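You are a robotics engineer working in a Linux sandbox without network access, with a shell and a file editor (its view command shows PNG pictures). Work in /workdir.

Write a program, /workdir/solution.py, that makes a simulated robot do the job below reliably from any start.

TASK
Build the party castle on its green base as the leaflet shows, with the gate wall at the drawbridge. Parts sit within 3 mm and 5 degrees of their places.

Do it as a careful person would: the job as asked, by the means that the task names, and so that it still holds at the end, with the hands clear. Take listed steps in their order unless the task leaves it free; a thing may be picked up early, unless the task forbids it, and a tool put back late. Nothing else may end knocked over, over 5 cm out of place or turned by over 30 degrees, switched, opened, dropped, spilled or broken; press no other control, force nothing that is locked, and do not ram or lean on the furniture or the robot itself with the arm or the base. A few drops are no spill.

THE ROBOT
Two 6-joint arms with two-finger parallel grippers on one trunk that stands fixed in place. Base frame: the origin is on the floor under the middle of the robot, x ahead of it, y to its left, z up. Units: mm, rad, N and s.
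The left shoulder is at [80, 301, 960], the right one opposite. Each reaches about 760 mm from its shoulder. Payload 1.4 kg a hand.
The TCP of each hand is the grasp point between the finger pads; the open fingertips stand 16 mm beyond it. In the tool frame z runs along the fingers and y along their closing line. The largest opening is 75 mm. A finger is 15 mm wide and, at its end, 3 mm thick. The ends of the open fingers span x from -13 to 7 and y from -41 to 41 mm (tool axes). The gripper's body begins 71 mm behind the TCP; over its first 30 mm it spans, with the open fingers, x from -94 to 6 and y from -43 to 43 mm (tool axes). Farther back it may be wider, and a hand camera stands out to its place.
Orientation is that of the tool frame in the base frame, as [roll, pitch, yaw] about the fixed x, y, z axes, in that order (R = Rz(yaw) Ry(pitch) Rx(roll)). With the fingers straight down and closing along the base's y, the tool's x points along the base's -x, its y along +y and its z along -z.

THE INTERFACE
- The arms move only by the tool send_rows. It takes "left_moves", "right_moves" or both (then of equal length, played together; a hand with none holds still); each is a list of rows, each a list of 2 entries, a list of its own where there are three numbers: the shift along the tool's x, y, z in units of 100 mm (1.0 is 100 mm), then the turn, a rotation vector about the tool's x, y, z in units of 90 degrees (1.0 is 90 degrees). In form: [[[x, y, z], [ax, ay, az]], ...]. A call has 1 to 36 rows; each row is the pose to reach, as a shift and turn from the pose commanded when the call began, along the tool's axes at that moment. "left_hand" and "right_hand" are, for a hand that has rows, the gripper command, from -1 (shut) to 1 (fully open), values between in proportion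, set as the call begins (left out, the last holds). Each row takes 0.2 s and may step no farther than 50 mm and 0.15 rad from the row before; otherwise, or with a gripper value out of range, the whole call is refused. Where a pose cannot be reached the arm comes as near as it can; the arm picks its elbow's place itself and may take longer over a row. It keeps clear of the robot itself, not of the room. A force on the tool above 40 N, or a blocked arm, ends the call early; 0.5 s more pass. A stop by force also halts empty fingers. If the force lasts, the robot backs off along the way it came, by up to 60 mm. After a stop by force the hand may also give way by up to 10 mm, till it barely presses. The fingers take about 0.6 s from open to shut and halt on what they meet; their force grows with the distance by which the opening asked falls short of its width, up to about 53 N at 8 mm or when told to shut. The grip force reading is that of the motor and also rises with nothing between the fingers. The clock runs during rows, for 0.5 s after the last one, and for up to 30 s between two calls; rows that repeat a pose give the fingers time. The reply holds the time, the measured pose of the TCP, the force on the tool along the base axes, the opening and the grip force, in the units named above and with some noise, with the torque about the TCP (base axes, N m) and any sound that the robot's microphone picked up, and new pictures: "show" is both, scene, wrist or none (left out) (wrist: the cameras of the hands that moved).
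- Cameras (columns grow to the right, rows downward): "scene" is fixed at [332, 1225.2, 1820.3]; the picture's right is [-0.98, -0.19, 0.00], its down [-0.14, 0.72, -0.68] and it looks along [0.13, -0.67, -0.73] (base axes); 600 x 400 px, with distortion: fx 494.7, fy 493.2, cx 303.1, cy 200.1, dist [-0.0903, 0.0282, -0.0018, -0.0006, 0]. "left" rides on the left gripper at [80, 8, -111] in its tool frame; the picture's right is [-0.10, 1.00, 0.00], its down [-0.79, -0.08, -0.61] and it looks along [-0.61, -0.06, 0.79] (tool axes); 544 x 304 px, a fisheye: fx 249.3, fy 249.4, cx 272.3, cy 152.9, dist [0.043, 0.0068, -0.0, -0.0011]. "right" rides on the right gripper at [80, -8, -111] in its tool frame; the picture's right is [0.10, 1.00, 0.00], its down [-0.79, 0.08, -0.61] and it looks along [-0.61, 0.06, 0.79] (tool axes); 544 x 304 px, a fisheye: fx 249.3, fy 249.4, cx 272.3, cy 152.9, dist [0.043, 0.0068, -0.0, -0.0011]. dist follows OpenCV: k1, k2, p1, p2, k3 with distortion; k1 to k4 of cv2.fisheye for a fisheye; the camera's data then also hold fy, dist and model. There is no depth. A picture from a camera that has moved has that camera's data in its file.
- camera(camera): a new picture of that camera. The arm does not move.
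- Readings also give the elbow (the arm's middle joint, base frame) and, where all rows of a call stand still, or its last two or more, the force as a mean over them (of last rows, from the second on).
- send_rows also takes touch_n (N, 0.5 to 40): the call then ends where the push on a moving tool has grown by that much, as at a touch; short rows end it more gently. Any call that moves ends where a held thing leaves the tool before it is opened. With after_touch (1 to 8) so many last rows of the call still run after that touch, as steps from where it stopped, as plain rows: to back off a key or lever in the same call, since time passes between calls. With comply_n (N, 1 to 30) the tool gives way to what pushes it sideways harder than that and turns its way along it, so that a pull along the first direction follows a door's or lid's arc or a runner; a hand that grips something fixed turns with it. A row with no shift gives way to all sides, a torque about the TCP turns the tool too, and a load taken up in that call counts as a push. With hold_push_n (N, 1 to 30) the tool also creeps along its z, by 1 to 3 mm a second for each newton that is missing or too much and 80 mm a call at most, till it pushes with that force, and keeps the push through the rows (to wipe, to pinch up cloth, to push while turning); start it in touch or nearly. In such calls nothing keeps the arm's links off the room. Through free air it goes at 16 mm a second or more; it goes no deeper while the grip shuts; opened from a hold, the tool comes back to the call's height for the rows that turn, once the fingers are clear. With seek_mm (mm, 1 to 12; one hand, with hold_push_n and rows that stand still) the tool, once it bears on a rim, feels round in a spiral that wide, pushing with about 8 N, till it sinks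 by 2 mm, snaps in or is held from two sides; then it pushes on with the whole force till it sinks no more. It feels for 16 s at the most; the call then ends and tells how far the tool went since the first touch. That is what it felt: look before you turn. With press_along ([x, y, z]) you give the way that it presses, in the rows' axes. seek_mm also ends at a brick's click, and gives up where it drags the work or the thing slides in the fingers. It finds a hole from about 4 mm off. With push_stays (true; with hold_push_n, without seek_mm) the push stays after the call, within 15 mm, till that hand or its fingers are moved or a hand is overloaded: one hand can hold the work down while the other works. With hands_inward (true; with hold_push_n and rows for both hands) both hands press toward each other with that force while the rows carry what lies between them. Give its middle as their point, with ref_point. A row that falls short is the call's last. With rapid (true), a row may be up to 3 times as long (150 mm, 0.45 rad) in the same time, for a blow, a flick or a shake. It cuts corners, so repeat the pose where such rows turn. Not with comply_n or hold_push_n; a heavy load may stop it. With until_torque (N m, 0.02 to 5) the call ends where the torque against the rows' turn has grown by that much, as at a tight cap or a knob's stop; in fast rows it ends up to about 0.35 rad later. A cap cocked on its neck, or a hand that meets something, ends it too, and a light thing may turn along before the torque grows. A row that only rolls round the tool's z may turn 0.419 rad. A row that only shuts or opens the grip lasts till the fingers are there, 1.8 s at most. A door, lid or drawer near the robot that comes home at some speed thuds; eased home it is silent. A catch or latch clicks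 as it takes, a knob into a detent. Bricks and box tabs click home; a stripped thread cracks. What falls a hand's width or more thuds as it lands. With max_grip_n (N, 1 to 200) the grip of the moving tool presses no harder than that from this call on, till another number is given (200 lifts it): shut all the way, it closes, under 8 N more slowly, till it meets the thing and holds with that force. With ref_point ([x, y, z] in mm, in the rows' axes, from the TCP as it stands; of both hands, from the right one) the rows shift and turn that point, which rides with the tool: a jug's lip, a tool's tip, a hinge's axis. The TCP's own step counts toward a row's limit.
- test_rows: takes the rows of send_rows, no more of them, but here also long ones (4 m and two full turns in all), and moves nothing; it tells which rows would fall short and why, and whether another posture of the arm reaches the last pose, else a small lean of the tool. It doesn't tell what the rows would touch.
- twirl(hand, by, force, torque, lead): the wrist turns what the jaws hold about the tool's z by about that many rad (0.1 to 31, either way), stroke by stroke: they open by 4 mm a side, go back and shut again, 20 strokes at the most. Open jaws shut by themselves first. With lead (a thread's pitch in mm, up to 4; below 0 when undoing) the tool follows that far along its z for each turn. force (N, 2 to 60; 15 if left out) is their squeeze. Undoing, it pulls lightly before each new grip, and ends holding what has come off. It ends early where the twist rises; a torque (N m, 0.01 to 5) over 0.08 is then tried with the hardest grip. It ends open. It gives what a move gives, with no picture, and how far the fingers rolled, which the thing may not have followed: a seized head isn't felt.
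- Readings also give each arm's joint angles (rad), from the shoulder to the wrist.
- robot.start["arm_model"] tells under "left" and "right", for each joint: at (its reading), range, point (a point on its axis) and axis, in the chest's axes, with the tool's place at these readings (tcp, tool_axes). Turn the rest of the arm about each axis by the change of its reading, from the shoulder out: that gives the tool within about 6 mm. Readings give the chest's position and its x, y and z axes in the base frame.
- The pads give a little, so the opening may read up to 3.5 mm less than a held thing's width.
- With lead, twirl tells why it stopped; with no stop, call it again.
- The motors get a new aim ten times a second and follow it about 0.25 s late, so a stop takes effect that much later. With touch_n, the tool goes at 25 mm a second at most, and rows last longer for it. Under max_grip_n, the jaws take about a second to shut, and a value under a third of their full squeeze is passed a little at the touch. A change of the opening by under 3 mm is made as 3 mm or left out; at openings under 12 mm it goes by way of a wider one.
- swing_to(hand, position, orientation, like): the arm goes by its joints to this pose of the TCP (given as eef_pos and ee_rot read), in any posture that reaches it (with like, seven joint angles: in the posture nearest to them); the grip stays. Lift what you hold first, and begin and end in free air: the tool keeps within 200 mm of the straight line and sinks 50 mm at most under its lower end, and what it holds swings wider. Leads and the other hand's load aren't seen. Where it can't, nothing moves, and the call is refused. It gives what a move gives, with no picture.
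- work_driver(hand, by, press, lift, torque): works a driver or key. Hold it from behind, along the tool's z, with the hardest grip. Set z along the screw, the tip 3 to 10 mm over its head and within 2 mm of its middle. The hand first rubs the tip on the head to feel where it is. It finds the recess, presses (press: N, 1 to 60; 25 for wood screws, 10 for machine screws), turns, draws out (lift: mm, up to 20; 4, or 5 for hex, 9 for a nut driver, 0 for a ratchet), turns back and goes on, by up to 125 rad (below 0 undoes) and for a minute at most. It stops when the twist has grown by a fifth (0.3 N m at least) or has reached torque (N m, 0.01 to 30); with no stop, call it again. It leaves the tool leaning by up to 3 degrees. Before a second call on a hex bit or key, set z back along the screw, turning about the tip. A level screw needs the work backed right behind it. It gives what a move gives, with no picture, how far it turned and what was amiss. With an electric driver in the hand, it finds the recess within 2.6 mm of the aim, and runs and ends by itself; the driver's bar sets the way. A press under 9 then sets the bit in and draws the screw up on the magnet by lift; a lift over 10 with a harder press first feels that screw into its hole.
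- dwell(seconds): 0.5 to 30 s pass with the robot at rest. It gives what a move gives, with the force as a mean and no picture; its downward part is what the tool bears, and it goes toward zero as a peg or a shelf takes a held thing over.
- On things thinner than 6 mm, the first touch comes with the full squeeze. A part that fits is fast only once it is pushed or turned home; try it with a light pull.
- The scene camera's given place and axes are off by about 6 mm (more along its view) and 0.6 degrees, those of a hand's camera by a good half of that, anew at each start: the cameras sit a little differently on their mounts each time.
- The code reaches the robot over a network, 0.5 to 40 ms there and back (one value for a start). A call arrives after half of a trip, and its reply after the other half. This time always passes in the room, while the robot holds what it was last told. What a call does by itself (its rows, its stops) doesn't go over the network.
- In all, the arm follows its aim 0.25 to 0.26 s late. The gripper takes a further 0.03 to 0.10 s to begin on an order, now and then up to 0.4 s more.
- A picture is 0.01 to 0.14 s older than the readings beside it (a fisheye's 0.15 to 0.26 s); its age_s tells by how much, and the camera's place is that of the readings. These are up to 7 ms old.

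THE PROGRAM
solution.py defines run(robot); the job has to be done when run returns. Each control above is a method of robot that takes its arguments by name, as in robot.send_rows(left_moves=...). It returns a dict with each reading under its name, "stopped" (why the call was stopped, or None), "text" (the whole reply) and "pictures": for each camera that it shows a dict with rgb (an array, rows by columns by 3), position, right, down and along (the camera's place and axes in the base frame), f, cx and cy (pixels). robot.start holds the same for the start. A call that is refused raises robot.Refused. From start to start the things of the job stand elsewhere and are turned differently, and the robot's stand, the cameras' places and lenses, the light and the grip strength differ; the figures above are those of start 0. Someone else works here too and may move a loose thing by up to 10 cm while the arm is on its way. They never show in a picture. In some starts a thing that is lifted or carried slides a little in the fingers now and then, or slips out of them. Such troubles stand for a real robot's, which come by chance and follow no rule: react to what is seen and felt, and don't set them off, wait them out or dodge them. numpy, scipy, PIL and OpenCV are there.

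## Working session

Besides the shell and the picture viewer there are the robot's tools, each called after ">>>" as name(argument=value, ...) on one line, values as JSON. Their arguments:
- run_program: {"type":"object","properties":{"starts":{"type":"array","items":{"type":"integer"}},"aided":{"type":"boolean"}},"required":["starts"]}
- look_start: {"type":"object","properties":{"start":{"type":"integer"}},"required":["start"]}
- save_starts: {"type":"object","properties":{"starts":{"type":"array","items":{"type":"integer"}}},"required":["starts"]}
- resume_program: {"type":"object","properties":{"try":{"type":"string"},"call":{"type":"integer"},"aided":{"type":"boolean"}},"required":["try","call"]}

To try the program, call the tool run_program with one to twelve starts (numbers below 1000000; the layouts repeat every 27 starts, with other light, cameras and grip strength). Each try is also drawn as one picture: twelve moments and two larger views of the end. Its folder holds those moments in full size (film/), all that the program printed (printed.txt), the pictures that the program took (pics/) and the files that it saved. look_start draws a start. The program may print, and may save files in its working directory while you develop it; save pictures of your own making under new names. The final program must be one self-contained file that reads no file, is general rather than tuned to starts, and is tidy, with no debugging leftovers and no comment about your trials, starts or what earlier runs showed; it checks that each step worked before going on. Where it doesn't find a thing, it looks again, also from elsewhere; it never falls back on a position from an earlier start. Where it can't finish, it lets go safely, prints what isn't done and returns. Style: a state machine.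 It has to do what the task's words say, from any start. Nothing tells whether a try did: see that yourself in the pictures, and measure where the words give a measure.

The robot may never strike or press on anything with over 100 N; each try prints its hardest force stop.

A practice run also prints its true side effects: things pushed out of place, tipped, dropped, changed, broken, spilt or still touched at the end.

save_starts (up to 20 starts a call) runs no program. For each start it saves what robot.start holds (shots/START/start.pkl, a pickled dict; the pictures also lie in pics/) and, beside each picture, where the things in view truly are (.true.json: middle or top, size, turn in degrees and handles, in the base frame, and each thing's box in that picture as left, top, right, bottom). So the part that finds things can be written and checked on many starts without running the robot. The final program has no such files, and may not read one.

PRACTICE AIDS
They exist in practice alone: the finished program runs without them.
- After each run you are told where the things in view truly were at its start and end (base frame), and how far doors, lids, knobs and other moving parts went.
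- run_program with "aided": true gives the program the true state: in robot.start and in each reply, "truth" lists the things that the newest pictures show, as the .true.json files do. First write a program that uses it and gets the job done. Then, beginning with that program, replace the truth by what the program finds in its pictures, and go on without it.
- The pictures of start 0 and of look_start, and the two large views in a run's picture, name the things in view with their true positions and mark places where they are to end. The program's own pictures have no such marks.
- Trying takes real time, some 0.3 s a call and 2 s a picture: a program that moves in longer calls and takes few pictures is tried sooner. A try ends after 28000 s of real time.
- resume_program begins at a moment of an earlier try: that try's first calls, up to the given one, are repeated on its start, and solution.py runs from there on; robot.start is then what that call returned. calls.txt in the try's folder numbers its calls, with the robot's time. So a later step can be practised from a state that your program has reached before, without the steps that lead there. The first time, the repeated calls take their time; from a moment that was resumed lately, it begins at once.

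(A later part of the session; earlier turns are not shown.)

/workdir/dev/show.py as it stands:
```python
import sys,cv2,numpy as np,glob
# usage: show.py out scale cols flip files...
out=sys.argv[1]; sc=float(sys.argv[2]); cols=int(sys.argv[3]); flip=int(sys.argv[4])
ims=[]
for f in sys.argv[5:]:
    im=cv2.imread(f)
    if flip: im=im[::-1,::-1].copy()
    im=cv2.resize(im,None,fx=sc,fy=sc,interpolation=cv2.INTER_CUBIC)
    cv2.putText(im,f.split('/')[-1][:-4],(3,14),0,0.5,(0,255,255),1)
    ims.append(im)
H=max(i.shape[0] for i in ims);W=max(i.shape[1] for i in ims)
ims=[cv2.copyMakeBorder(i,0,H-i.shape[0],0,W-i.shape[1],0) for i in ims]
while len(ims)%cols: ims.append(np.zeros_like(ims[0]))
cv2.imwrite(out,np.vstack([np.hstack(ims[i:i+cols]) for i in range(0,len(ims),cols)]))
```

View /workdir/viz/a.png

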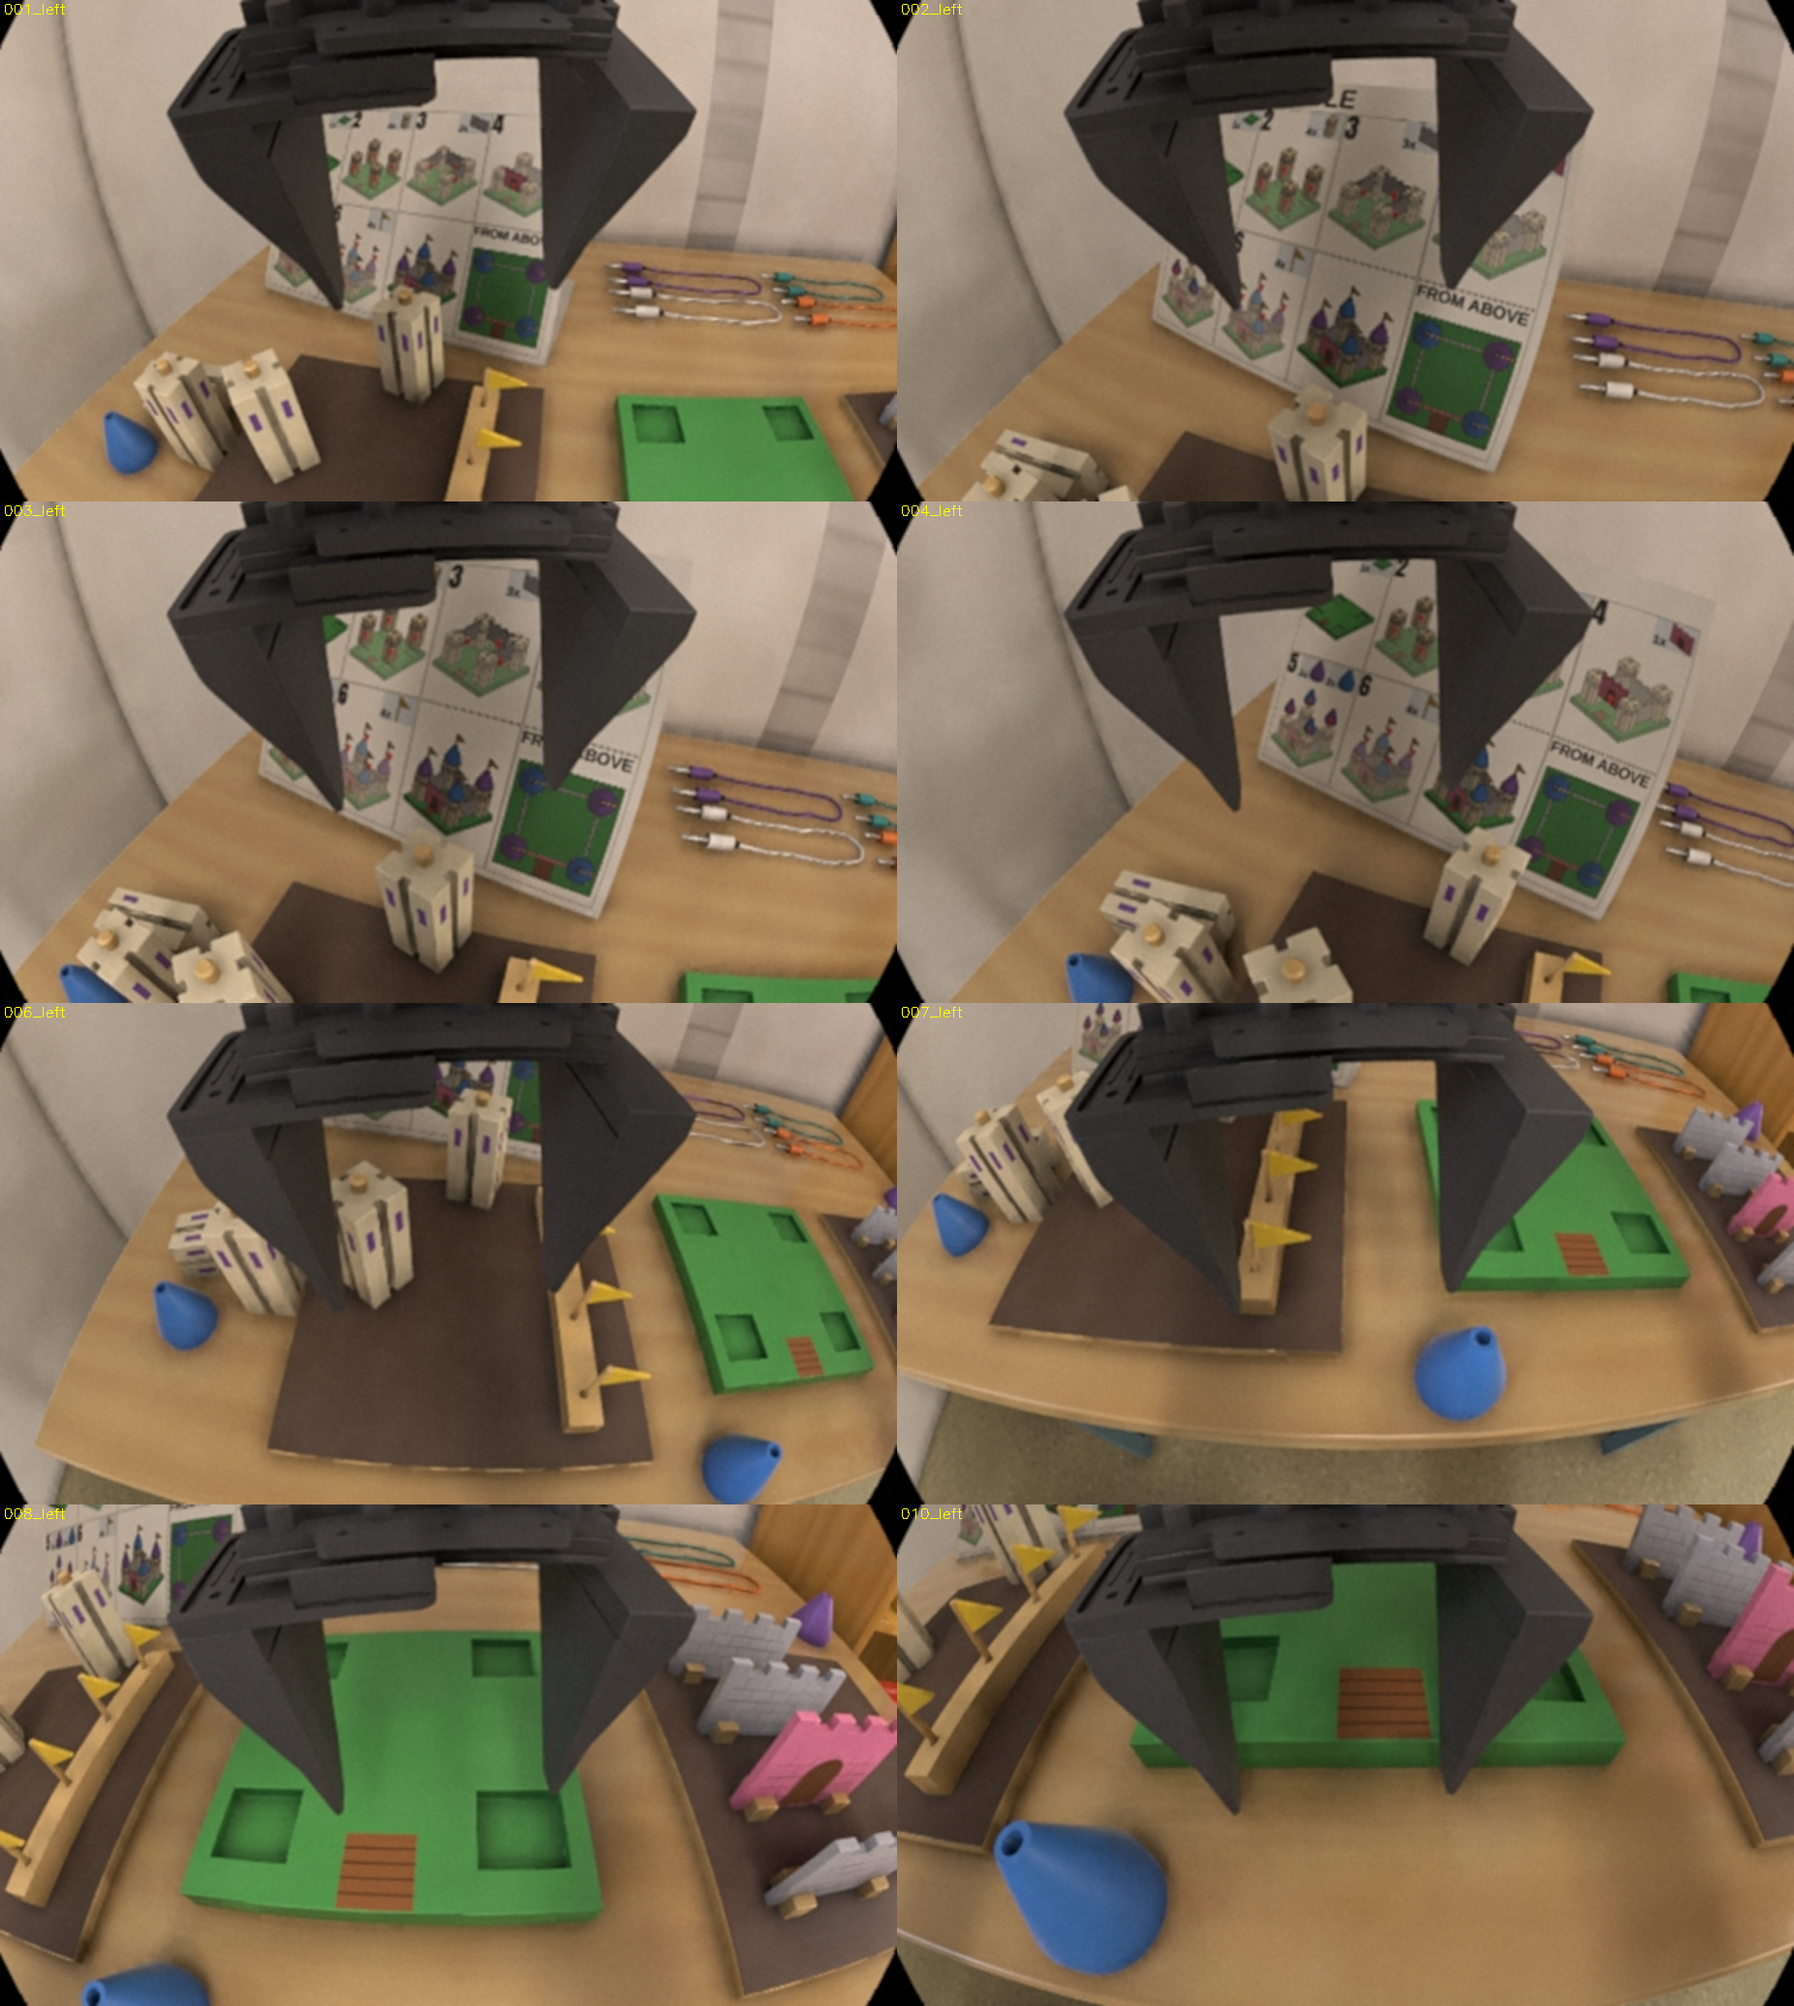

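```bash
cd /workdir; cat > dev/k1.py <<'E'
import pickle,numpy as np
from scipy.spatial.transform import Rotation as Rot
np.set_printoptions(precision=4, suppress=True, linewidth=200)
for s in [0,1,18]:
  d=pickle.load(open(f'shots/{s}/start.pkl','rb'))
  for h in ('left','right'):
    m=d['arm_model'][h]
    idx=[0,1,3,4,5,6]
    P=np.array(m['point'])[idx];A=np.array(m['axis'])[idx];at=np.array(m['at'])[idx]
    A/=np.linalg.norm(A,axis=1)[:,None]
    q=np.array([0,0,np.pi/2,np.pi/2,np.pi/2,0])
    R=np.eye(3);t=np.zeros(3);P2=[];A2=[]
    for i in range(6):
        P2.append(R@P[i]+t);A2.append(R@A[i])
        Ri=Rot.from_rotvec(A[i]*(q[i]-at[i])).as_matrix()
        t=R@(P[i]-Ri@P[i])+t;R=R@Ri
    print(s,h);print(np.hstack([P2,A2]));print(R@np.array(m['tcp'])+t);print(R@np.array(m['tool_axes']).T)
    print('read',np.array(d[h+'_eef_pos'])-d['chest position']-m['tcp'])
    p=d['pictures'][h]; Rt=Rot.from_euler('xyz',d[h+'_ee_rot']).as_matrix()
    print('cam in tool',Rt.T@(p['position']-d[h+'_eef_pos']),Rt.T@p['right'],Rt.T@p['down'],Rt.T@p['along'],p['f'],p['cx'],p['cy'],p['dist'])
E
python3 dev/k1.py
```

```text
0 left
[[ 60.     300.     -40.9      0.       0.      -1.    ]
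 [ 80.009  299.975    0.       0.       1.       0.    ]
 [ 80.0156 300.0049 263.9598   0.       1.       0.    ]
 [325.0393 299.927  323.9901   0.       1.      -0.    ]
 [364.477  299.9864 249.9384   1.      -0.      -0.0001]
 [325.0327 300.0004 214.6878   0.0002  -0.0001   1.    ]]
[280.9666 300.0271  83.6361]
[[-1.     -0.     -0.0002]
 [ 0.      1.0001  0.0001]
 [ 0.0001  0.0001 -1.    ]]
read [0.1 0.3 0.2]
cam in tool [  81.4918    9.0474 -109.5531] [-0.0986  0.9952 -0.0004] [-0.7871 -0.0781 -0.6121] [-0.609  -0.06    0.7909] 249.3 272.3 152.9 [ 0.043   0.0068 -0.     -0.0011]
0 right
[[  60.     -300.      -40.9       0.        0.        1.    ]
 [  80.0258 -299.9251    0.        0.        1.        0.    ]
 [  80.0045 -299.9747  263.9623    0.        1.        0.    ]
 [ 324.9971 -299.9828  324.0166    0.        1.        0.    ]
 [ 364.5178 -300.0259  250.028    -1.        0.        0.0001]
 [ 324.9244 -299.9658  214.6958   -0.0001   -0.       -1.    ]]
[ 280.9778 -299.9679   83.7106]
[[-1.     -0.0001 -0.0001]
 [-0.0001  1.     -0.    ]
 [ 0.0001 -0.     -1.    ]]
read [-0.2  0.1  0.2]
cam in tool [  80.9547   -7.9682 -111.1319] [0.097  0.9953 0.0007] [-0.7871  0.0771 -0.612 ] [-0.6092  0.0588  0.7908] 249.3 272.3 152.9 [ 0.043   0.0068 -0.     -0.0011]
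1 left
[[ 60.     300.     -40.9      0.       0.      -1.    ]
 [ 79.9492 299.9837  -0.      -0.0001   1.       0.    ]
 [ 79.9988 299.9968 264.0221  -0.0001   1.      -0.    ]
 [324.9994 299.9268 324.0273  -0.0001   1.      -0.    ]
 [364.4517 300.0217 249.9746   1.       0.       0.    ]
 [324.9348 300.014  214.7198   0.       0.0001   1.    ]]
[280.9616 300.0755  83.6697]
[[-1.      0.0001 -0.    ]
 [-0.      1.     -0.0001]
 [-0.     -0.     -1.    ]]
read [ 0.1  0.1 -0.1]
cam in tool [  81.6066    9.5136 -108.5727] [-0.0995  0.995   0.0008] [-0.7868 -0.0783 -0.6123] [-0.6091 -0.0616  0.7906] 249.3 272.3 152.9 [ 0.043   0.0068 -0.     -0.0011]
1 right
[[  60.     -300.      -40.9       0.        0.        1.    ]
 [  79.9744 -299.9441    0.        0.0001    1.        0.    ]
 [  80.0601 -300.0167  263.9982    0.0001    1.       -0.    ]
 [ 325.0288 -299.9834  323.9381    0.0001    1.        0.    ]
 [ 364.517  -300.0588  249.9829   -1.        0.0001    0.0001]
 [ 324.9841 -300.0627  214.7206   -0.0001   -0.       -1.    ]]
[ 281.0274 -300.0187   83.7106]
[[-1.      0.     -0.0001]
 [ 0.0001  1.     -0.    ]
 [ 0.0001 -0.     -1.    ]]
read [ 0.1  0.  -0.2]
cam in tool [  81.3157   -8.1337 -111.1826] [0.0968 0.9953 0.0007] [-0.7869  0.077  -0.6123] [-0.6095  0.0587  0.7906] 249.3 272.3 152.9 [ 0.043   0.0068 -0.     -0.0011]
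18 left
[[ 60.     300.     -40.9      0.       0.      -1.    ]
 [ 80.0421 299.9507  -0.       0.       1.       0.    ]
 [ 79.9977 300.0005 264.0258   0.       1.      -0.    ]
 [324.9724 299.9989 323.9796   0.       1.       0.    ]
 [364.5317 300.0202 249.9549   1.      -0.       0.0002]
 [325.0482 299.9943 214.6779  -0.0001   0.0001   1.    ]]
[281.0048 299.9549  83.6854]
[[-1.     -0.0001  0.0001]
 [-0.0001  1.     -0.0001]
 [-0.0002 -0.0001 -1.    ]]
read [ 0.  -0.2 -0. ]
cam in tool [  78.4293    8.3633 -109.4468] [-0.0969  0.9953  0.0009] [-0.7877 -0.0761 -0.6113] [-0.6083 -0.06    0.7914] 249.3 272.3 152.9 [ 0.043   0.0068 -0.     -0.0011]
18 right
[[  60.     -300.      -40.9       0.        0.        1.    ]
 [  80.0231 -299.9302   -0.       -0.        1.        0.    ]
 [  80.0177 -299.9634  263.9688   -0.        1.        0.    ]
 [ 324.9612 -299.9917  323.9905   -0.        1.       -0.    ]
 [ 364.4894 -300.0649  250.0319   -1.       -0.       -0.    ]
 [ 324.9863 -299.9976  214.6869   -0.       -0.       -1.    ]]
[ 280.9515 -300.045    83.7199]
[[-1.  0. -0.]
 [ 0.  1. -0.]
 [ 0. -0. -1.]]
read [ 0.  -0.2 -0.1]
cam in tool [  80.2629   -6.9762 -111.1513] [ 0.0978  0.9952 -0.0003] [-0.7869  0.0771 -0.6123] [-0.6093  0.06    0.7907] 249.3 272.3 152.9 [ 0.043   0.0068 -0.     -0.0011]
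```

```bash
cd /workdir; cat > dev/kin.py <<'E'
import numpy as np, cv2, pickle, time, math
from scipy.spatial.transform import Rotation as Rot
np.set_printoptions(precision=2, suppress=True, linewidth=200)
DOWN=np.diag([-1.,1,-1])
def rx(a): c,s=math.cos(a),math.sin(a); return np.array([[1,0,0],[0,c,-s],[0,s,c]])
def ry(a): c,s=math.cos(a),math.sin(a); return np.array([[c,0,s],[0,1,0],[-s,0,c]])
def rz(a): c,s=math.cos(a),math.sin(a); return np.array([[c,-s,0],[s,c,0],[0,0,1]])
D=math.pi/180
LO=np.array([-2.58309,-1.53589,0.03491,-1.53589,0.03491,-2.05949]);HI=np.array([3.01942,2.05949,3.05433,1.53589,3.10669,2.05949])
L1=264.;L2=math.hypot(245,60);A2=math.atan2(60,245)
SG={'left':1,'right':-1}
def fk(h,q,full=False):
    s=SG[h];R1=rz(-s*q[0]);o=np.array([60,300*s,960.])
    sh=o+R1@[20,0,0];el=sh+R1@ry(q[1])@[0,0,L1];wr=el+R1@ry(q[1]+q[2]-A2)@[0,0,L2]
    R4=R1@ry(q[1]+q[2]+q[3]-math.pi);w=wr+R4@[0,0,-74]
    R=R4@rx(s*(q[4]-math.pi/2))@rz(s*q[5])@DOWN
    p=w+R@[44,0,166.3]
    return (p,R,sh,el,wr,w,R4) if full else (p,R)
def ik(h,p,R):
    s=SG[h];w=p-R@[44,0,166.3]-[60,300*s,960.]
    th=math.atan2(w[1],w[0]);M=rz(-th)@R@DOWN
    a=math.asin(max(-1,min(1,-M[1,2])));be=math.atan2(M[0,2],M[2,2]);b=math.atan2(M[1,0],M[1,1])
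    r=math.hypot(w[0],w[1])-20+74*math.sin(be);z=w[2]+74*math.cos(be)
    c=(r*r+z*z-L1*L1-L2*L2)/(2*L1*L2)
    if abs(c)>1: return None
    e=math.acos(c);q2=math.atan2(r,z)-math.atan2(L2*math.sin(e),L1+L2*math.cos(e));q3=e+A2
    q=np.array([-s*th,q2,q3,be+math.pi-q2-q3,s*a+math.pi/2,s*b])
    return q if np.all(q>LO) and np.all(q<HI) else None
def tool(head,tilt): return rz(head*D)@ry(-tilt*D)@DOWN
def pose(r,h): return np.array(r[h+'_eef_pos'],float), Rot.from_euler('xyz',r[h+'_ee_rot']).as_matrix()
def joints(r,h): return np.array(r[h+'_joint angles'])[[0,1,3,4,5,6]]
class B:
    def __init__(s,robot):
        s.r=robot; s.last=robot.start
        s.cmd={h:pose(robot.start,h) for h in ('left','right')}
        s.log=[]
    def rows(s,h,poses,**kw):
        p0,R0=s.cmd[h]
        rows=[[list(R0.T@(p-p0)/100),list(Rot.from_matrix(R0.T@R).as_rotvec()/(np.pi/2))] for p,R in poses]
        s.last=s.r.send_rows(**{h+'_moves':rows},**kw)
        s.cmd[h]=poses[-1]
        s.note(h)
        return s.last
    def note(s,h):
        p,R=s.cmd[h]
        s.last['cmd']=dict(s.cmd); s.last['hand']=h
        pm,Rm=pose(s.last,h)
        qc=ik(h,p,R);qm=ik(h,pm,Rm)
        print(h[0],p,'err',pm-p,np.degrees(Rot.from_matrix(Rm@R.T).as_rotvec()),'F',s.last[h+'_contact_force'],'dq',None if qc is None or qm is None else np.round((qm-qc)*1000,1),'w',s.last[h+'_grip_width'],s.last['stopped'],'t',s.last['clock'])
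        s.log.append(s.last)
    def swing(s,h,p,R):
        p=np.array(p,float)
        s.last=s.r.swing_to(hand=h,position=list(p),orientation=list(Rot.from_matrix(R).as_euler('xyz')))
        s.cmd[h]=(p,R); s.note(h); return s.last
    def go(s,h,p,R,step=40,hold=1,**kw):
        p0,R0=s.cmd[h]; p=np.array(p,float)
        if ik(h,p,R) is None: print('unreachable',p); return
        w=Rot.from_matrix(R0.T@R).as_rotvec()
        n=int(max(1,np.ceil(np.linalg.norm(p-p0)/step),np.ceil(np.linalg.norm(w)/0.13)))
        poses=[(p0+(p-p0)*k/n,R0@Rot.from_rotvec(w*k/n).as_matrix()) for k in list(range(1,n+1))+[n]*hold]
        return s.rows(h,poses,**kw)
    def pic(s,c):
        r=s.r.camera(camera=c); s.log.append(r); return r
E
cat > dev/k2.py <<'E'
from kin import *
L=pickle.load(open('runs/003_start0/log.pkl','rb'))
for r in L[:-1]:
    for h in ('left',):
        p,R=fk(h,joints(r,h));pm,Rm=pose(r,h)
        print(p-pm,np.degrees(Rot.from_matrix(Rm@R.T).as_rotvec()),(ik(h,pm,Rm)-joints(r,h))*1000)
for t in (0,15,30,45,60,75,90):
  print(t,[max([x for x in range(200,900,5) if ik('left',np.array([x+60,300,z]),tool(0,t)) is not None] or [0]) for z in (750,780,820,860,900,940,980,1020)])
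  print(t,[min([x for x in range(100,900,5) if ik('left',np.array([x+60,300,z]),tool(0,t)) is not None] or [0]) for z in (750,780,820,860,900,940,980,1020)])
E
python3 dev/k2.py
cat dev/kin.py - > solution.py <<'E'
def run(robot):
    b=B(robot);h='left'
    R=tool(-20,30);p=np.array([520,150,920.])
    b.swing(h,p,R)
    for i in range(3): b.go(h,p,R,hold=4)
    b.last=robot.dwell(seconds=10);b.note(h)
    for ax in range(3):
        e=np.eye(3)[ax]
        for d in [1,2,3,4,6,8,10,12,10,8,6,4,2,0,-2,-4,-6,-8,-10,0]:
            b.go(h,p+e*d,R,hold=1)
        print()
    b.go(h,[560,380,960],tool(10,30))
    b.go(h,[660,400,980],tool(10,45),show='wrist')
    b.go(h,[700,400,930],tool(15,45),show='wrist')
    pickle.dump(b.log,open('log.pkl','wb'))
E
```

```text
[-0.06  0.   -0.02] [-0.09 -0.06 -0.04] [-0.82 -0.65  0.88 -1.26 -2.07 -0.57]
[-0.12  0.21 -0.34] [ 0.02 -0.09 -0.09] [ 0.45 -3.11  4.87 -3.49 -0.28 -1.18]
[-0.14 -0.09  0.09] [-0.04 -0.01  0.03] [-0.33  3.1  -5.76  2.64 -0.5   0.46]
[-0.25  0.32  0.11] [-0.1   0.   -0.03] [ 0.22  2.45 -4.14  2.36 -1.6   0.24]
[ 0.19  0.01 -0.46] [-0.02 -0.02  0.06] [-0.49 -1.2  -0.21  1.19 -0.51  0.57]
[ 0.12  0.18 -0.16] [ 0.01 -0.02 -0.05] [ 0.81 -0.91  0.35  0.29  0.13  0.02]
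[-0.07 -0.26  0.3 ] [-0.01 -0.04  0.03] [-0.5  -0.7   2.43 -2.47  0.26  0.01]
[ 0.29 -0.39 -0.31] [ 0.07  0.09 -0.02] [-0.34 -0.46 -0.42  2.84  0.28 -0.73]
[ 0.14  0.32 -0.18] [-0.01  0.09 -0.12] [ 1.26  1.08 -1.54  1.85 -0.66 -0.72]
[-0.27  0.31 -0.52] [-0.04 -0.02 -0.12] [ 0.7   0.21 -2.36  1.51 -0.71 -1.29]
[-0.17  0.21 -0.42] [-0.04 -0.02 -0.06] [ 0.31 -0.18 -1.61  1.18 -0.66 -0.68]
0 [490, 485, 480, 470, 450, 425, 380, 310]
0 [100, 100, 100, 100, 100, 100, 100, 135]
15 [550, 550, 545, 535, 520, 505, 480, 445]
15 [120, 100, 100, 100, 100, 100, 100, 100]
30 [615, 615, 610, 600, 585, 570, 550, 525]
30 [185, 175, 100, 100, 100, 100, 100, 100]
45 [670, 670, 670, 665, 655, 640, 625, 600]
45 [245, 245, 220, 130, 115, 100, 100, 100]
60 [715, 720, 720, 715, 710, 700, 690, 670]
60 [325, 290, 290, 270, 180, 160, 130, 125]
75 [745, 750, 755, 755, 755, 745, 740, 725]
75 [465, 445, 395, 330, 315, 220, 205, 180]
90 [745, 755, 765, 770, 775, 775, 770, 765]
90 [585, 575, 550, 520, 465, 345, 320, 235]
```

>>> run_program(starts=[0])

```text
start 0: the program ran to its end; ended at 76 s after 67 calls; force stops 0; side effects: none; picture: runs/004_start0/film.png
truly, at the start (base frame, mm): castle base middle [500.0, 100.0, 739.0], turned -90.0 degrees; castle tower middle [474.0, 573.0, 785.0], turned 91.0 degrees; castle wall middle [511.0, -155.0, 770.0], turned -90.0 degrees; tower roof middle [436.0, 648.0, 757.0], turned 170.0 degrees; castle flag middle [387.0, 313.0, 769.0], turned -90.0 degrees; castle tower middle [490.0, 486.0, 794.0], turned 140.0 degrees; castle wall middle [387.0, -155.0, 770.0], turned -90.0 degrees; tower roof middle [402.0, -300.0, 766.0], turned -147.0 degrees; castle flag middle [449.0, 313.0, 769.0], turned -90.0 degrees; castle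 tower middle [513.0, 633.0, 752.0], turned 13.0 degrees; castle wall middle [573.0, -155.0, 770.0], turned -90.0 degrees; tower roof middle [680.0, -348.0, 757.0], turned -140.0 degrees; castle flag middle [511.0, 313.0, 769.0], turned -90.0 degrees; castle tower middle [604.0, 404.0, 794.0], turned -18.0 degrees; gate wall middle [449.0, -155.0, 778.0], turned -90.0 degrees; tower roof middle [327.0, 205.0, 757.0], turned -148.0 degrees
truly, at the end (base frame, mm): castle base middle [500.0, 100.0, 739.0], turned -90.0 degrees; castle tower middle [474.0, 573.0, 785.0], turned 91.0 degrees; castle wall middle [511.0, -155.0, 770.0], turned -90.0 degrees; tower roof middle [436.0, 648.0, 757.0], turned 170.0 degrees; castle flag middle [387.0, 313.0, 769.0], turned -90.0 degrees; castle tower middle [490.0, 486.0, 794.0], turned 140.0 degrees; castle wall middle [387.0, -155.0, 770.0], turned -90.0 degrees; tower roof middle [402.0, -300.0, 766.0], turned -147.0 degrees; castle flag middle [449.0, 313.0, 769.0], turned -90.0 degrees; castle tower middle [513.0, 633.0, 752.0], turned 13.0 degrees; tower roof middle [680.0, -348.0, 757.0], turned -140.0 degrees; castle flag middle [511.0, 313.0, 769.0], turned -90.0 degrees; castle tower middle [604.0, 404.0, 794.0], turned -18.0 degrees; gate wall middle [449.0, -155.0, 778.0], turned -90.0 degrees; tower roof middle [327.0, 205.0, 757.0], turned -148.0 degrees; castle flag middle [573.0, 313.0, 769.0], turned -90.0 degrees
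rr [-1.7 -3.2 -2.4] [-0.21 -0.07 -0.08] F [-4.9, 0.1, -2.2] dq [  6.8  -3.2  15.4 -14.5  -0.    6.3] w 74.9 None t 58.3
l [520. 150. 928.] err [-2.9 -2.6 -4.4] [-0.1   0.25 -0.08] F [-6.1, 0.7, -2.2] dq [  6.4  -2.3  19.9 -14.   -0.    5.9] w 74.9 None t 59.2
l [520. 150. 930.] err [-3.  -2.6 -5.2] [-0.1   0.25 -0.02] F [-4.6, 0.7, -3.3] dq [  6.6  -2.4  23.2 -17.3   0.5   6.9] w 74.9 None t 60.2
l [520. 150. 932.] err [-2.4 -3.  -4.7] [-0.14  0.15 -0.02] F [-3.8, 0.1, -2.4] dq [  7.   -1.8  20.9 -17.6   0.7   7.3] w 74.9 None t 61.1
l [520. 150. 930.] err [-2.3 -2.8 -2.7] [-0.14  0.15 -0.02] F [-4.8, 0.5, -1.5] dq [  6.5  -2.5  14.1 -10.    0.4   6.9] w 74.9 None t 62.0
l [520. 150. 928.] err [-2.2 -2.8 -0.8] [-0.14  0.15 -0.02] F [-2.2, -0.5, -1.3] dq [ 6.4 -3.1  7.4 -2.7  0.4  6.8] w 74.9 None t 63.0
l [520. 150. 926.] err [-2.1 -2.8  1.2] [-0.14  0.15 -0.02] F [0.9, -1.0, 0.8] dq [ 6.4 -3.7  0.4  4.9  0.4  6.8] w 74.9 None t 63.9
l [520. 150. 924.] err [-1.8 -2.6  3.2] [-0.18  0.04 -0.02] F [1.6, -1.0, 1.6] dq [ 5.7 -5.7 -4.   9.3 -0.   6.2] w 74.9 None t 64.8
l [520. 150. 922.] err [-0.5 -3.   5.2] [-0.27 -0.23 -0.02] F [3.4, -2.7, 2.9] dq [  5.6  -5.8 -10.2  10.6  -0.2   6.2] w 74.9 None t 65.8
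l [520. 150. 920.] err [-0.1 -3.2  6.7] [-0.31 -0.34 -0.02] F [1.7, -1.1, 2.4] dq [  5.7  -6.7 -14.2  13.4  -0.2   6.3] w 74.9 None t 66.7
l [520. 150. 918.] err [-1.1 -2.9  5.1] [-0.27 -0.23 -0.02] F [2.2, -1.6, 2.6] dq [ 5.8 -8.4 -5.8  8.8 -0.1  6.4] w 74.9 None t 67.6
l [520. 150. 916.] err [-0.3 -3.1  6.9] [-0.33 -0.39 -0.02] F [3.0, -1.5, 3.2] dq [  5.6  -8.9 -11.3  11.8  -0.3   6.3] w 74.9 None t 68.6
l [520. 150. 914.] err [-0.5 -2.9  6.8] [-0.33 -0.39 -0.02] F [0.8, -1.6, 2.6] dq [  5.3 -10.   -9.2  10.8  -0.4   6. ] w 74.9 None t 69.5
l [520. 150. 912.] err [ 0.3 -3.1  8.1] [-0.41 -0.61 -0.02] F [1.2, -1.4, 2.1] dq [  5.1 -11.1 -11.3  10.1  -0.6   5.9] w 74.9 None t 70.4
l [520. 150. 910.] err [-0.7 -2.9  8.2] [-0.33 -0.39  0.04] F [0.6, 0.0, 2.5] dq [  5.6 -12.  -11.8  15.4   0.2   7.1] w 74.9 None t 71.4
l [520. 150. 920.] err [-2.1 -2.3 -1.8] [-0.23 -0.12  0.04] F [-5.6, 1.5, -1.8] dq [  5.3  -6.9  18.9 -15.4   0.2   6.8] w 74.9 None t 72.3

l [560. 380. 960.] err [ 0.8 -0.6  5.6] [ 0.21 -1.09 -0.67] F [-8.7, -0.5, -3.4] dq [  0.6 -17.   11.4 -13.9  -5.2  -9.9] w 74.9 None t 74.2
l [660. 400. 980.] err [-5.8 -3.5  3.4] [-0.25  0.56 -0.54] F [-10.3, -1.9, -3.1] dq [  2.5 -24.6  25.   10.   -6.8  -3.1] w 74.9 None t 75.6
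unreachable [700. 400. 930.]
```

```bash
cd /workdir; head -47 runs/004_start0/printed.txt | cut -c1-175;  python3 dev/show.py viz/a.png 3 1 1 runs/004_start0/pics/0[1-9]*_left.png
```

```text
l [520. 150. 920.] err [-13.5   3.   -5.8] [0.97 2.43 0.13] F [-7.4, 2.0, -1.7] dq [  4.4 -11.4  26.6  30.2   5.8   4.4] w 74.9 None t 1.2
l [520. 150. 920.] err [-6.9  0.8 -1.6] [0.42 0.92 0.19] F [-5.8, 0.5, -1.7] dq [  4.2 -11.   17.6  10.9   5.4   5.5] w 74.9 None t 2.7
l [520. 150. 920.] err [-6.7  0.8 -1.5] [0.42 0.92 0.19] F [-6.3, 1.1, -1.1] dq [  4.1 -10.3  16.1  11.6   5.3   5.4] w 74.9 None t 4.3
l [520. 150. 920.] err [-6.5  0.9 -1.4] [0.42 0.92 0.19] F [-5.7, 1.6, -0.4] dq [ 3.7 -9.7 14.8 12.4  5.2  5.1] w 74.9 None t 5.8
l [520. 150. 920.] err [-5.7  1.2 -0.6] [0.34 0.71 0.13] F [-4.6, 0.0, -1.4] dq [  2.3 -11.   14.9   9.6   3.9   3.1] w 74.9 None t 16.3
l [521. 150. 920.] err [-6.7  1.  -0.6] [0.34 0.71 0.13] F [-6.4, 1.7, -0.5] dq [  3.5 -14.6  20.4   7.7   4.5   4.1] w 74.9 None t 17.2
l [522. 150. 920.] err [-5.9  0.7  1.4] [0.2  0.33 0.13] F [-7.8, 1.7, -1.1] dq [  3.5 -18.6  20.7   4.4   4.2   4.2] w 74.9 None t 18.2
l [523. 150. 920.] err [-4.9  0.3  3.7] [ 0.07 -0.05  0.13] F [-8.3, 2.3, -1.7] dq [  3.5 -21.8  18.7   2.5   4.1   4.3] w 74.9 None t 19.1
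l [524. 150. 920.] err [-4.7 -0.1  2.9] [ 0.07 -0.05  0.13] F [-8.6, 3.3, -1.7] dq [  4.2 -20.1  19.4   0.1   4.4   4.9] w 74.9 None t 20.1
l [526. 150. 920.] err [-4.  -0.9  4.1] [ 0.06 -0.35  0.19] F [-10.3, 2.2, -1.1] dq [  6.1 -21.7  18.8  -2.8   7.2   6.7] w 74.9 None t 21.0
l [528. 150. 920.] err [-3.  -1.8  5.4] [-0.06 -0.67  0.19] F [-8.9, 2.3, -1.9] dq [  7.2 -22.8  17.5  -6.4   7.6   7.8] w 74.9 None t 21.9
l [530. 150. 920.] err [-2.  -1.6  5.7] [-0.13 -0.89  0.3 ] F [-8.4, 1.4, -2.6] dq [  6.2 -23.   18.1 -10.8   8.    8.7] w 74.9 None t 22.9
l [532. 150. 920.] err [-1.9 -2.3  5.1] [-0.17 -1.    0.3 ] F [-7.9, 1.9, -2.1] dq [  7.6 -23.3  21.8 -16.3   8.6   9.9] w 74.9 None t 23.8
l [530. 150. 920.] err [ 0.2 -2.3  5.3] [-0.17 -1.    0.3 ] F [-4.9, 1.1, -0.9] dq [  6.2 -15.    8.1 -10.8   7.9   8.7] w 74.9 None t 24.7
l [528. 150. 920.] err [ 2.2 -2.3  5.5] [-0.17 -1.    0.3 ] F [0.4, -0.9, 1.2] dq [ 4.9 -7.3 -4.8 -5.6  7.2  7.5] w 74.9 None t 25.6
l [526. 150. 920.] err [ 2.2 -1.8  2.8] [-0.04 -0.62  0.3 ] F [3.8, -1.6, 1.7] dq [ 3.9 -0.2 -7.4 -3.   7.   6.6] w 74.9 None t 26.6
l [524. 150. 920.] err [ 1.8 -1.3 -0.2] [ 0.11 -0.07  0.27] F [5.3, -1.7, 2.3] dq [  2.9   8.2 -11.8   3.    5.7   5.5] w 74.9 None t 27.5
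l [522. 150. 920.] err [ 0.7 -0.6 -3.7] [0.33 0.53 0.27] F [6.3, -2.8, 1.1] dq [  2.3  15.  -11.7   7.2   5.8   4.8] w 74.9 None t 28.4
l [520. 150. 920.] err [ 0.4  0.  -6.7] [0.46 1.03 0.24] F [7.8, -2.9, 1.1] dq [  0.9  22.9 -14.8  11.3   4.4   3.5] w 74.9 None t 29.4
l [518. 150. 920.] err [ -0.2   0.3 -10.8] [0.63 1.51 0.24] F [7.6, -2.9, 1.6] dq [  0.8  31.  -13.3  10.8   4.5   3.3] w 74.9 None t 30.3
l [516. 150. 920.] err [ -0.3   0.3 -10.2] [0.63 1.51 0.13] F [9.0, -2.8, 0.4] dq [  0.7  30.2 -14.3  12.6   3.5   1.4] w 74.9 None t 31.2
l [514. 150. 920.] err [ -0.7   0.7 -10.5] [0.63 1.51 0.13] F [9.0, -2.2, -0.1] dq [  0.1  28.4 -10.1  10.2   3.2   0.9] w 74.9 None t 32.2
l [512. 150. 920.] err [ -0.4   1.  -11.3] [0.66 1.44 0.04] F [9.4, -2.5, -0.5] dq [-0.6 28.8 -7.1  5.7  2.8 -1.4] w 74.9 None t 33.1
l [510. 150. 920.] err [ -0.3   1.6 -11. ] [0.66 1.44 0.04] F [7.8, -3.0, 0.7] dq [-2.  28.3 -7.2  6.5  2.1 -2.6] w 74.9 None t 34.0
l [520. 150. 920.] err [-1.6  0.9 -1.1] [ 0.05 -0.1   0.24] F [-5.1, -0.2, -1.7] dq [  0.1  -7.8  16.8 -10.5   3.3   3.1] w 74.9 None t 35.0

l [520. 151. 920.] err [-1.5 -0.1 -1.1] [ 0.05 -0.1   0.24] F [-4.3, 0.6, -2.1] dq [ 2.2 -6.2 14.4 -9.7  4.4  4.9] w 74.9 None t 35.9
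l [520. 152. 920.] err [-1.3 -0.6 -1. ] [ 0.05 -0.1   0.24] F [-4.0, -0.7, -1.5] dq [ 3.2 -4.9 12.  -8.6  4.9  5.8] w 74.9 None t 36.8
l [520. 153. 920.] err [-1.3 -1.6 -0.9] [ 0.05 -0.1   0.24] F [-2.4, -0.3, -0.2] dq [ 5.3 -3.8  9.9 -7.7  5.9  7.7] w 74.9 None t 37.8
l [520. 154. 920.] err [-1.2 -2.4 -1.1] [ 0.01 -0.21  0.24] F [-0.5, -0.3, -1.4] dq [  7.   -4.   11.7 -11.3   6.7   9.1] w 74.9 None t 38.7
l [520. 156. 920.] err [-0.4 -1.5 -1.2] [ 0.1  -0.24  0.47] F [-2.3, -0.4, -0.8] dq [  5.5  -2.1   9.3 -10.9   9.5  10.5] w 74.9 None t 39.6
l [520. 158. 920.] err [ 0.3 -2.4 -0.8] [ 0.19 -0.28  0.47] F [-0.4, -1.1, -1.2] dq [ 7.7  1.2  2.6 -7.7 12.  11.5] w 74.9 None t 40.6
l [520. 160. 920.] err [ 1.1 -1.5 -1. ] [ 0.19 -0.28  0.53] F [-0.6, -1.1, 0.2] dq [ 5.3  3.3  0.2 -7.4 11.3 10.3] w 74.9 None t 41.5
l [520. 162. 920.] err [ 1.6 -2.3 -0.9] [ 0.19 -0.28  0.47] F [0.8, -1.0, -0.1] dq [ 6.6  6.  -4.3 -5.7 11.5 10.6] w 74.9 None t 42.4
l [520. 160. 920.] err [ 1.6 -0.5 -1. ] [ 0.19 -0.28  0.47] F [1.1, -1.7, -0.4] dq [ 2.7  4.1 -1.  -6.9  9.5  7.1] w 74.9 None t 43.4
l [520. 158. 920.] err [ 1.   0.7 -1. ] [ 0.19 -0.28  0.36] F [-1.3, 0.0, -0.8] dq [ 0.2  0.4  4.6 -8.7  7.3  3.3] w 74.9 None t 44.3
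l [520. 156. 920.] err [ 0.9  1.5 -0.9] [ 0.19 -0.28  0.25] F [-1.8, 0.5, -1.0] dq [-1.7 -0.9  6.2 -8.9  5.3 -0.1] w 74.9 None t 45.2
l [520. 154. 920.] err [ 0.8  3.  -0.9] [ 0.19 -0.28  0.25] F [-3.0, 1.0, -0.6] dq [ -4.9  -3.1   9.5 -10.    3.7  -2.9] w 74.9 None t 46.2
l [520. 152. 920.] err [ 0.4  4.  -1. ] [ 0.19 -0.28  0.13] F [-3.1, 1.3, -2.7] dq [ -7.   -5.8  14.  -11.7   1.7  -6.4] w 74.9 None t 47.1
l [520. 150. 920.] err [ 0.   3.6 -1. ] [ 0.19 -0.28 -0.16] F [-3.6, 2.0, -2.1] dq [ -6.3  -6.8  15.6 -12.2  -0.5 -10.2] w 74.9 None t 48.0
l [520. 148. 920.] err [-0.6  3.5 -0.7] [ 0.1  -0.24 -0.33] F [-6.2, 2.9, -3.4] dq [ -6.6  -9.2  17.9 -12.1  -3.6 -12.2] w 74.9 None t 49.0
l [520. 146. 920.] err [-1.4  2.8 -0.4] [-0.01 -0.26 -0.39] F [-5.9, 3.1, -2.3] dq [ -5.3 -12.4  22.  -13.9  -5.  -11. ] w 74.9 None t 49.9
l [520. 144. 920.] err [-0.7  2.9  0.7] [-0.15 -0.46 -0.3 ] F [-6.5, 3.5, -2.3] dq [ -6.3 -14.1  21.5 -15.7  -5.8 -10.1] w 74.9 None t 50.8
l [520. 142. 920.] err [0.  2.6 2.6] [-0.32 -0.64 -0.36] F [-7.8, 3.7, -2.2] dq [ -6.9 -15.7  17.7 -14.3  -8.2 -10.6] w 74.9 None t 51.8
l [520. 140. 920.] err [0.  1.8 4.2] [-0.47 -0.77 -0.54] F [-8.1, 3.4, -3.1] dq [ -6.1 -18.2  16.3 -13.2 -10.8 -11.6] w 74.9 None t 52.7
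l [520. 150. 920.] err [ 0.7 -5.2  4.3] [-0.47 -0.77 -0.19] F [-0.5, -0.1, 1.4] dq [ 9.1 -6.7 -1.7 -6.9 -0.2  6.7] w 74.9 None t 53.6
```

View /workdir/viz/a.png

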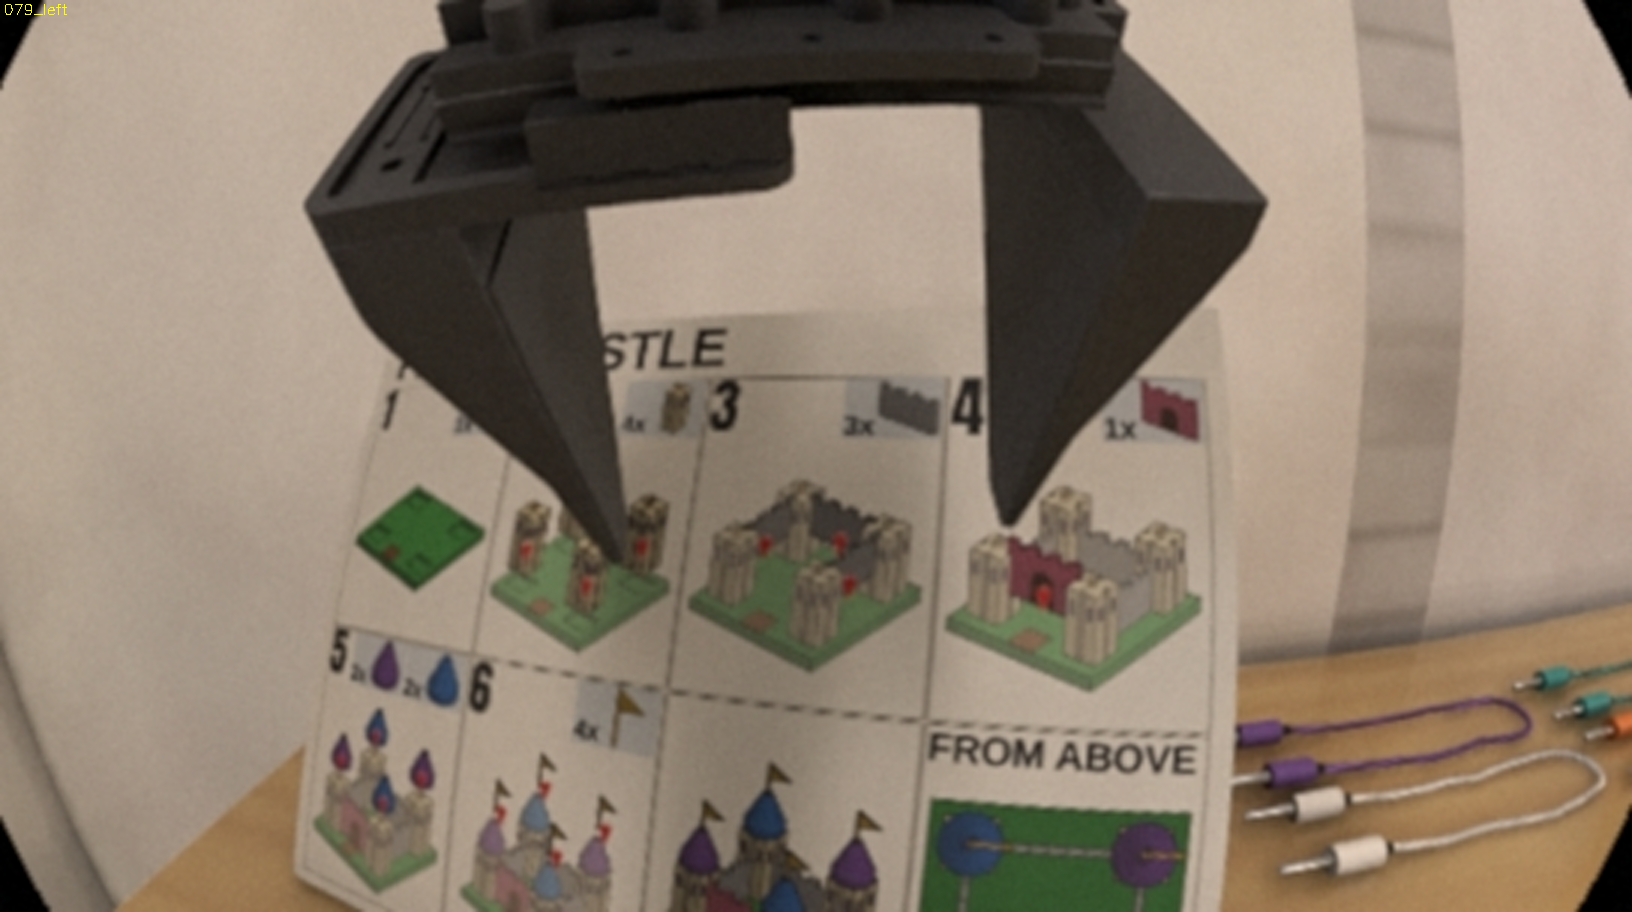

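```bash
cd /workdir; cat dev/kin.py - > solution.py <<'E'
def run(robot):
    b=B(robot)
    def v(h,p,head,tilt):
        b.go(h,p,tool(head,tilt),hold=3,show='wrist')
    h='left'
    v(h,[400,200,960],-20,0)
    v(h,[480,100,930],-20,10)
    v(h,[480,100,880],0,15)
    v(h,[470,100,860],-60,10)
    v(h,[480,160,810],0,10)
    v(h,[480,160,800],-45,0)
    v(h,[540,100,830],-20,30)
    v(h,[560,100,830],-20,45)
    v(h,[400,160,860],-90,0)
    v(h,[400,160,860],45,0)
    v(h,[400,250,880],0,0)
    v(h,[400,320,850],0,10)
    v(h,[387,320,830],0,35)
    v(h,[420,300,850],40,20)
    v(h,[420,300,900],40,20)
    v(h,[480,470,920],45,15)
    v(h,[490,486,890],50,25)
    v(h,[450,640,900],50,20)
    v(h,[480,660,860],70,30)
    v(h,[400,500,940],20,0)
    v(h,[300,400,960],0,0)
    h='right'
    v(h,[400,-200,940],0,0)
    v(h,[400,-155,860],0,10)
    v(h,[420,-155,860],45,10)
    v(h,[420,-155,860],90,10)
    v(h,[440,-155,860],100,30)
    v(h,[440,-155,900],60,10)
    v(h,[440,50,900],45,10)
    v(h,[480,80,860],45,30)
    v(h,[400,-250,900],0,0)
    v(h,[402,-300,820],0,0)
    v(h,[402,-300,815],0,40)
    v(h,[400,-250,950],0,0)
    pickle.dump(b.log,open('log.pkl','wb'))
E
```

```text
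(no output)
```

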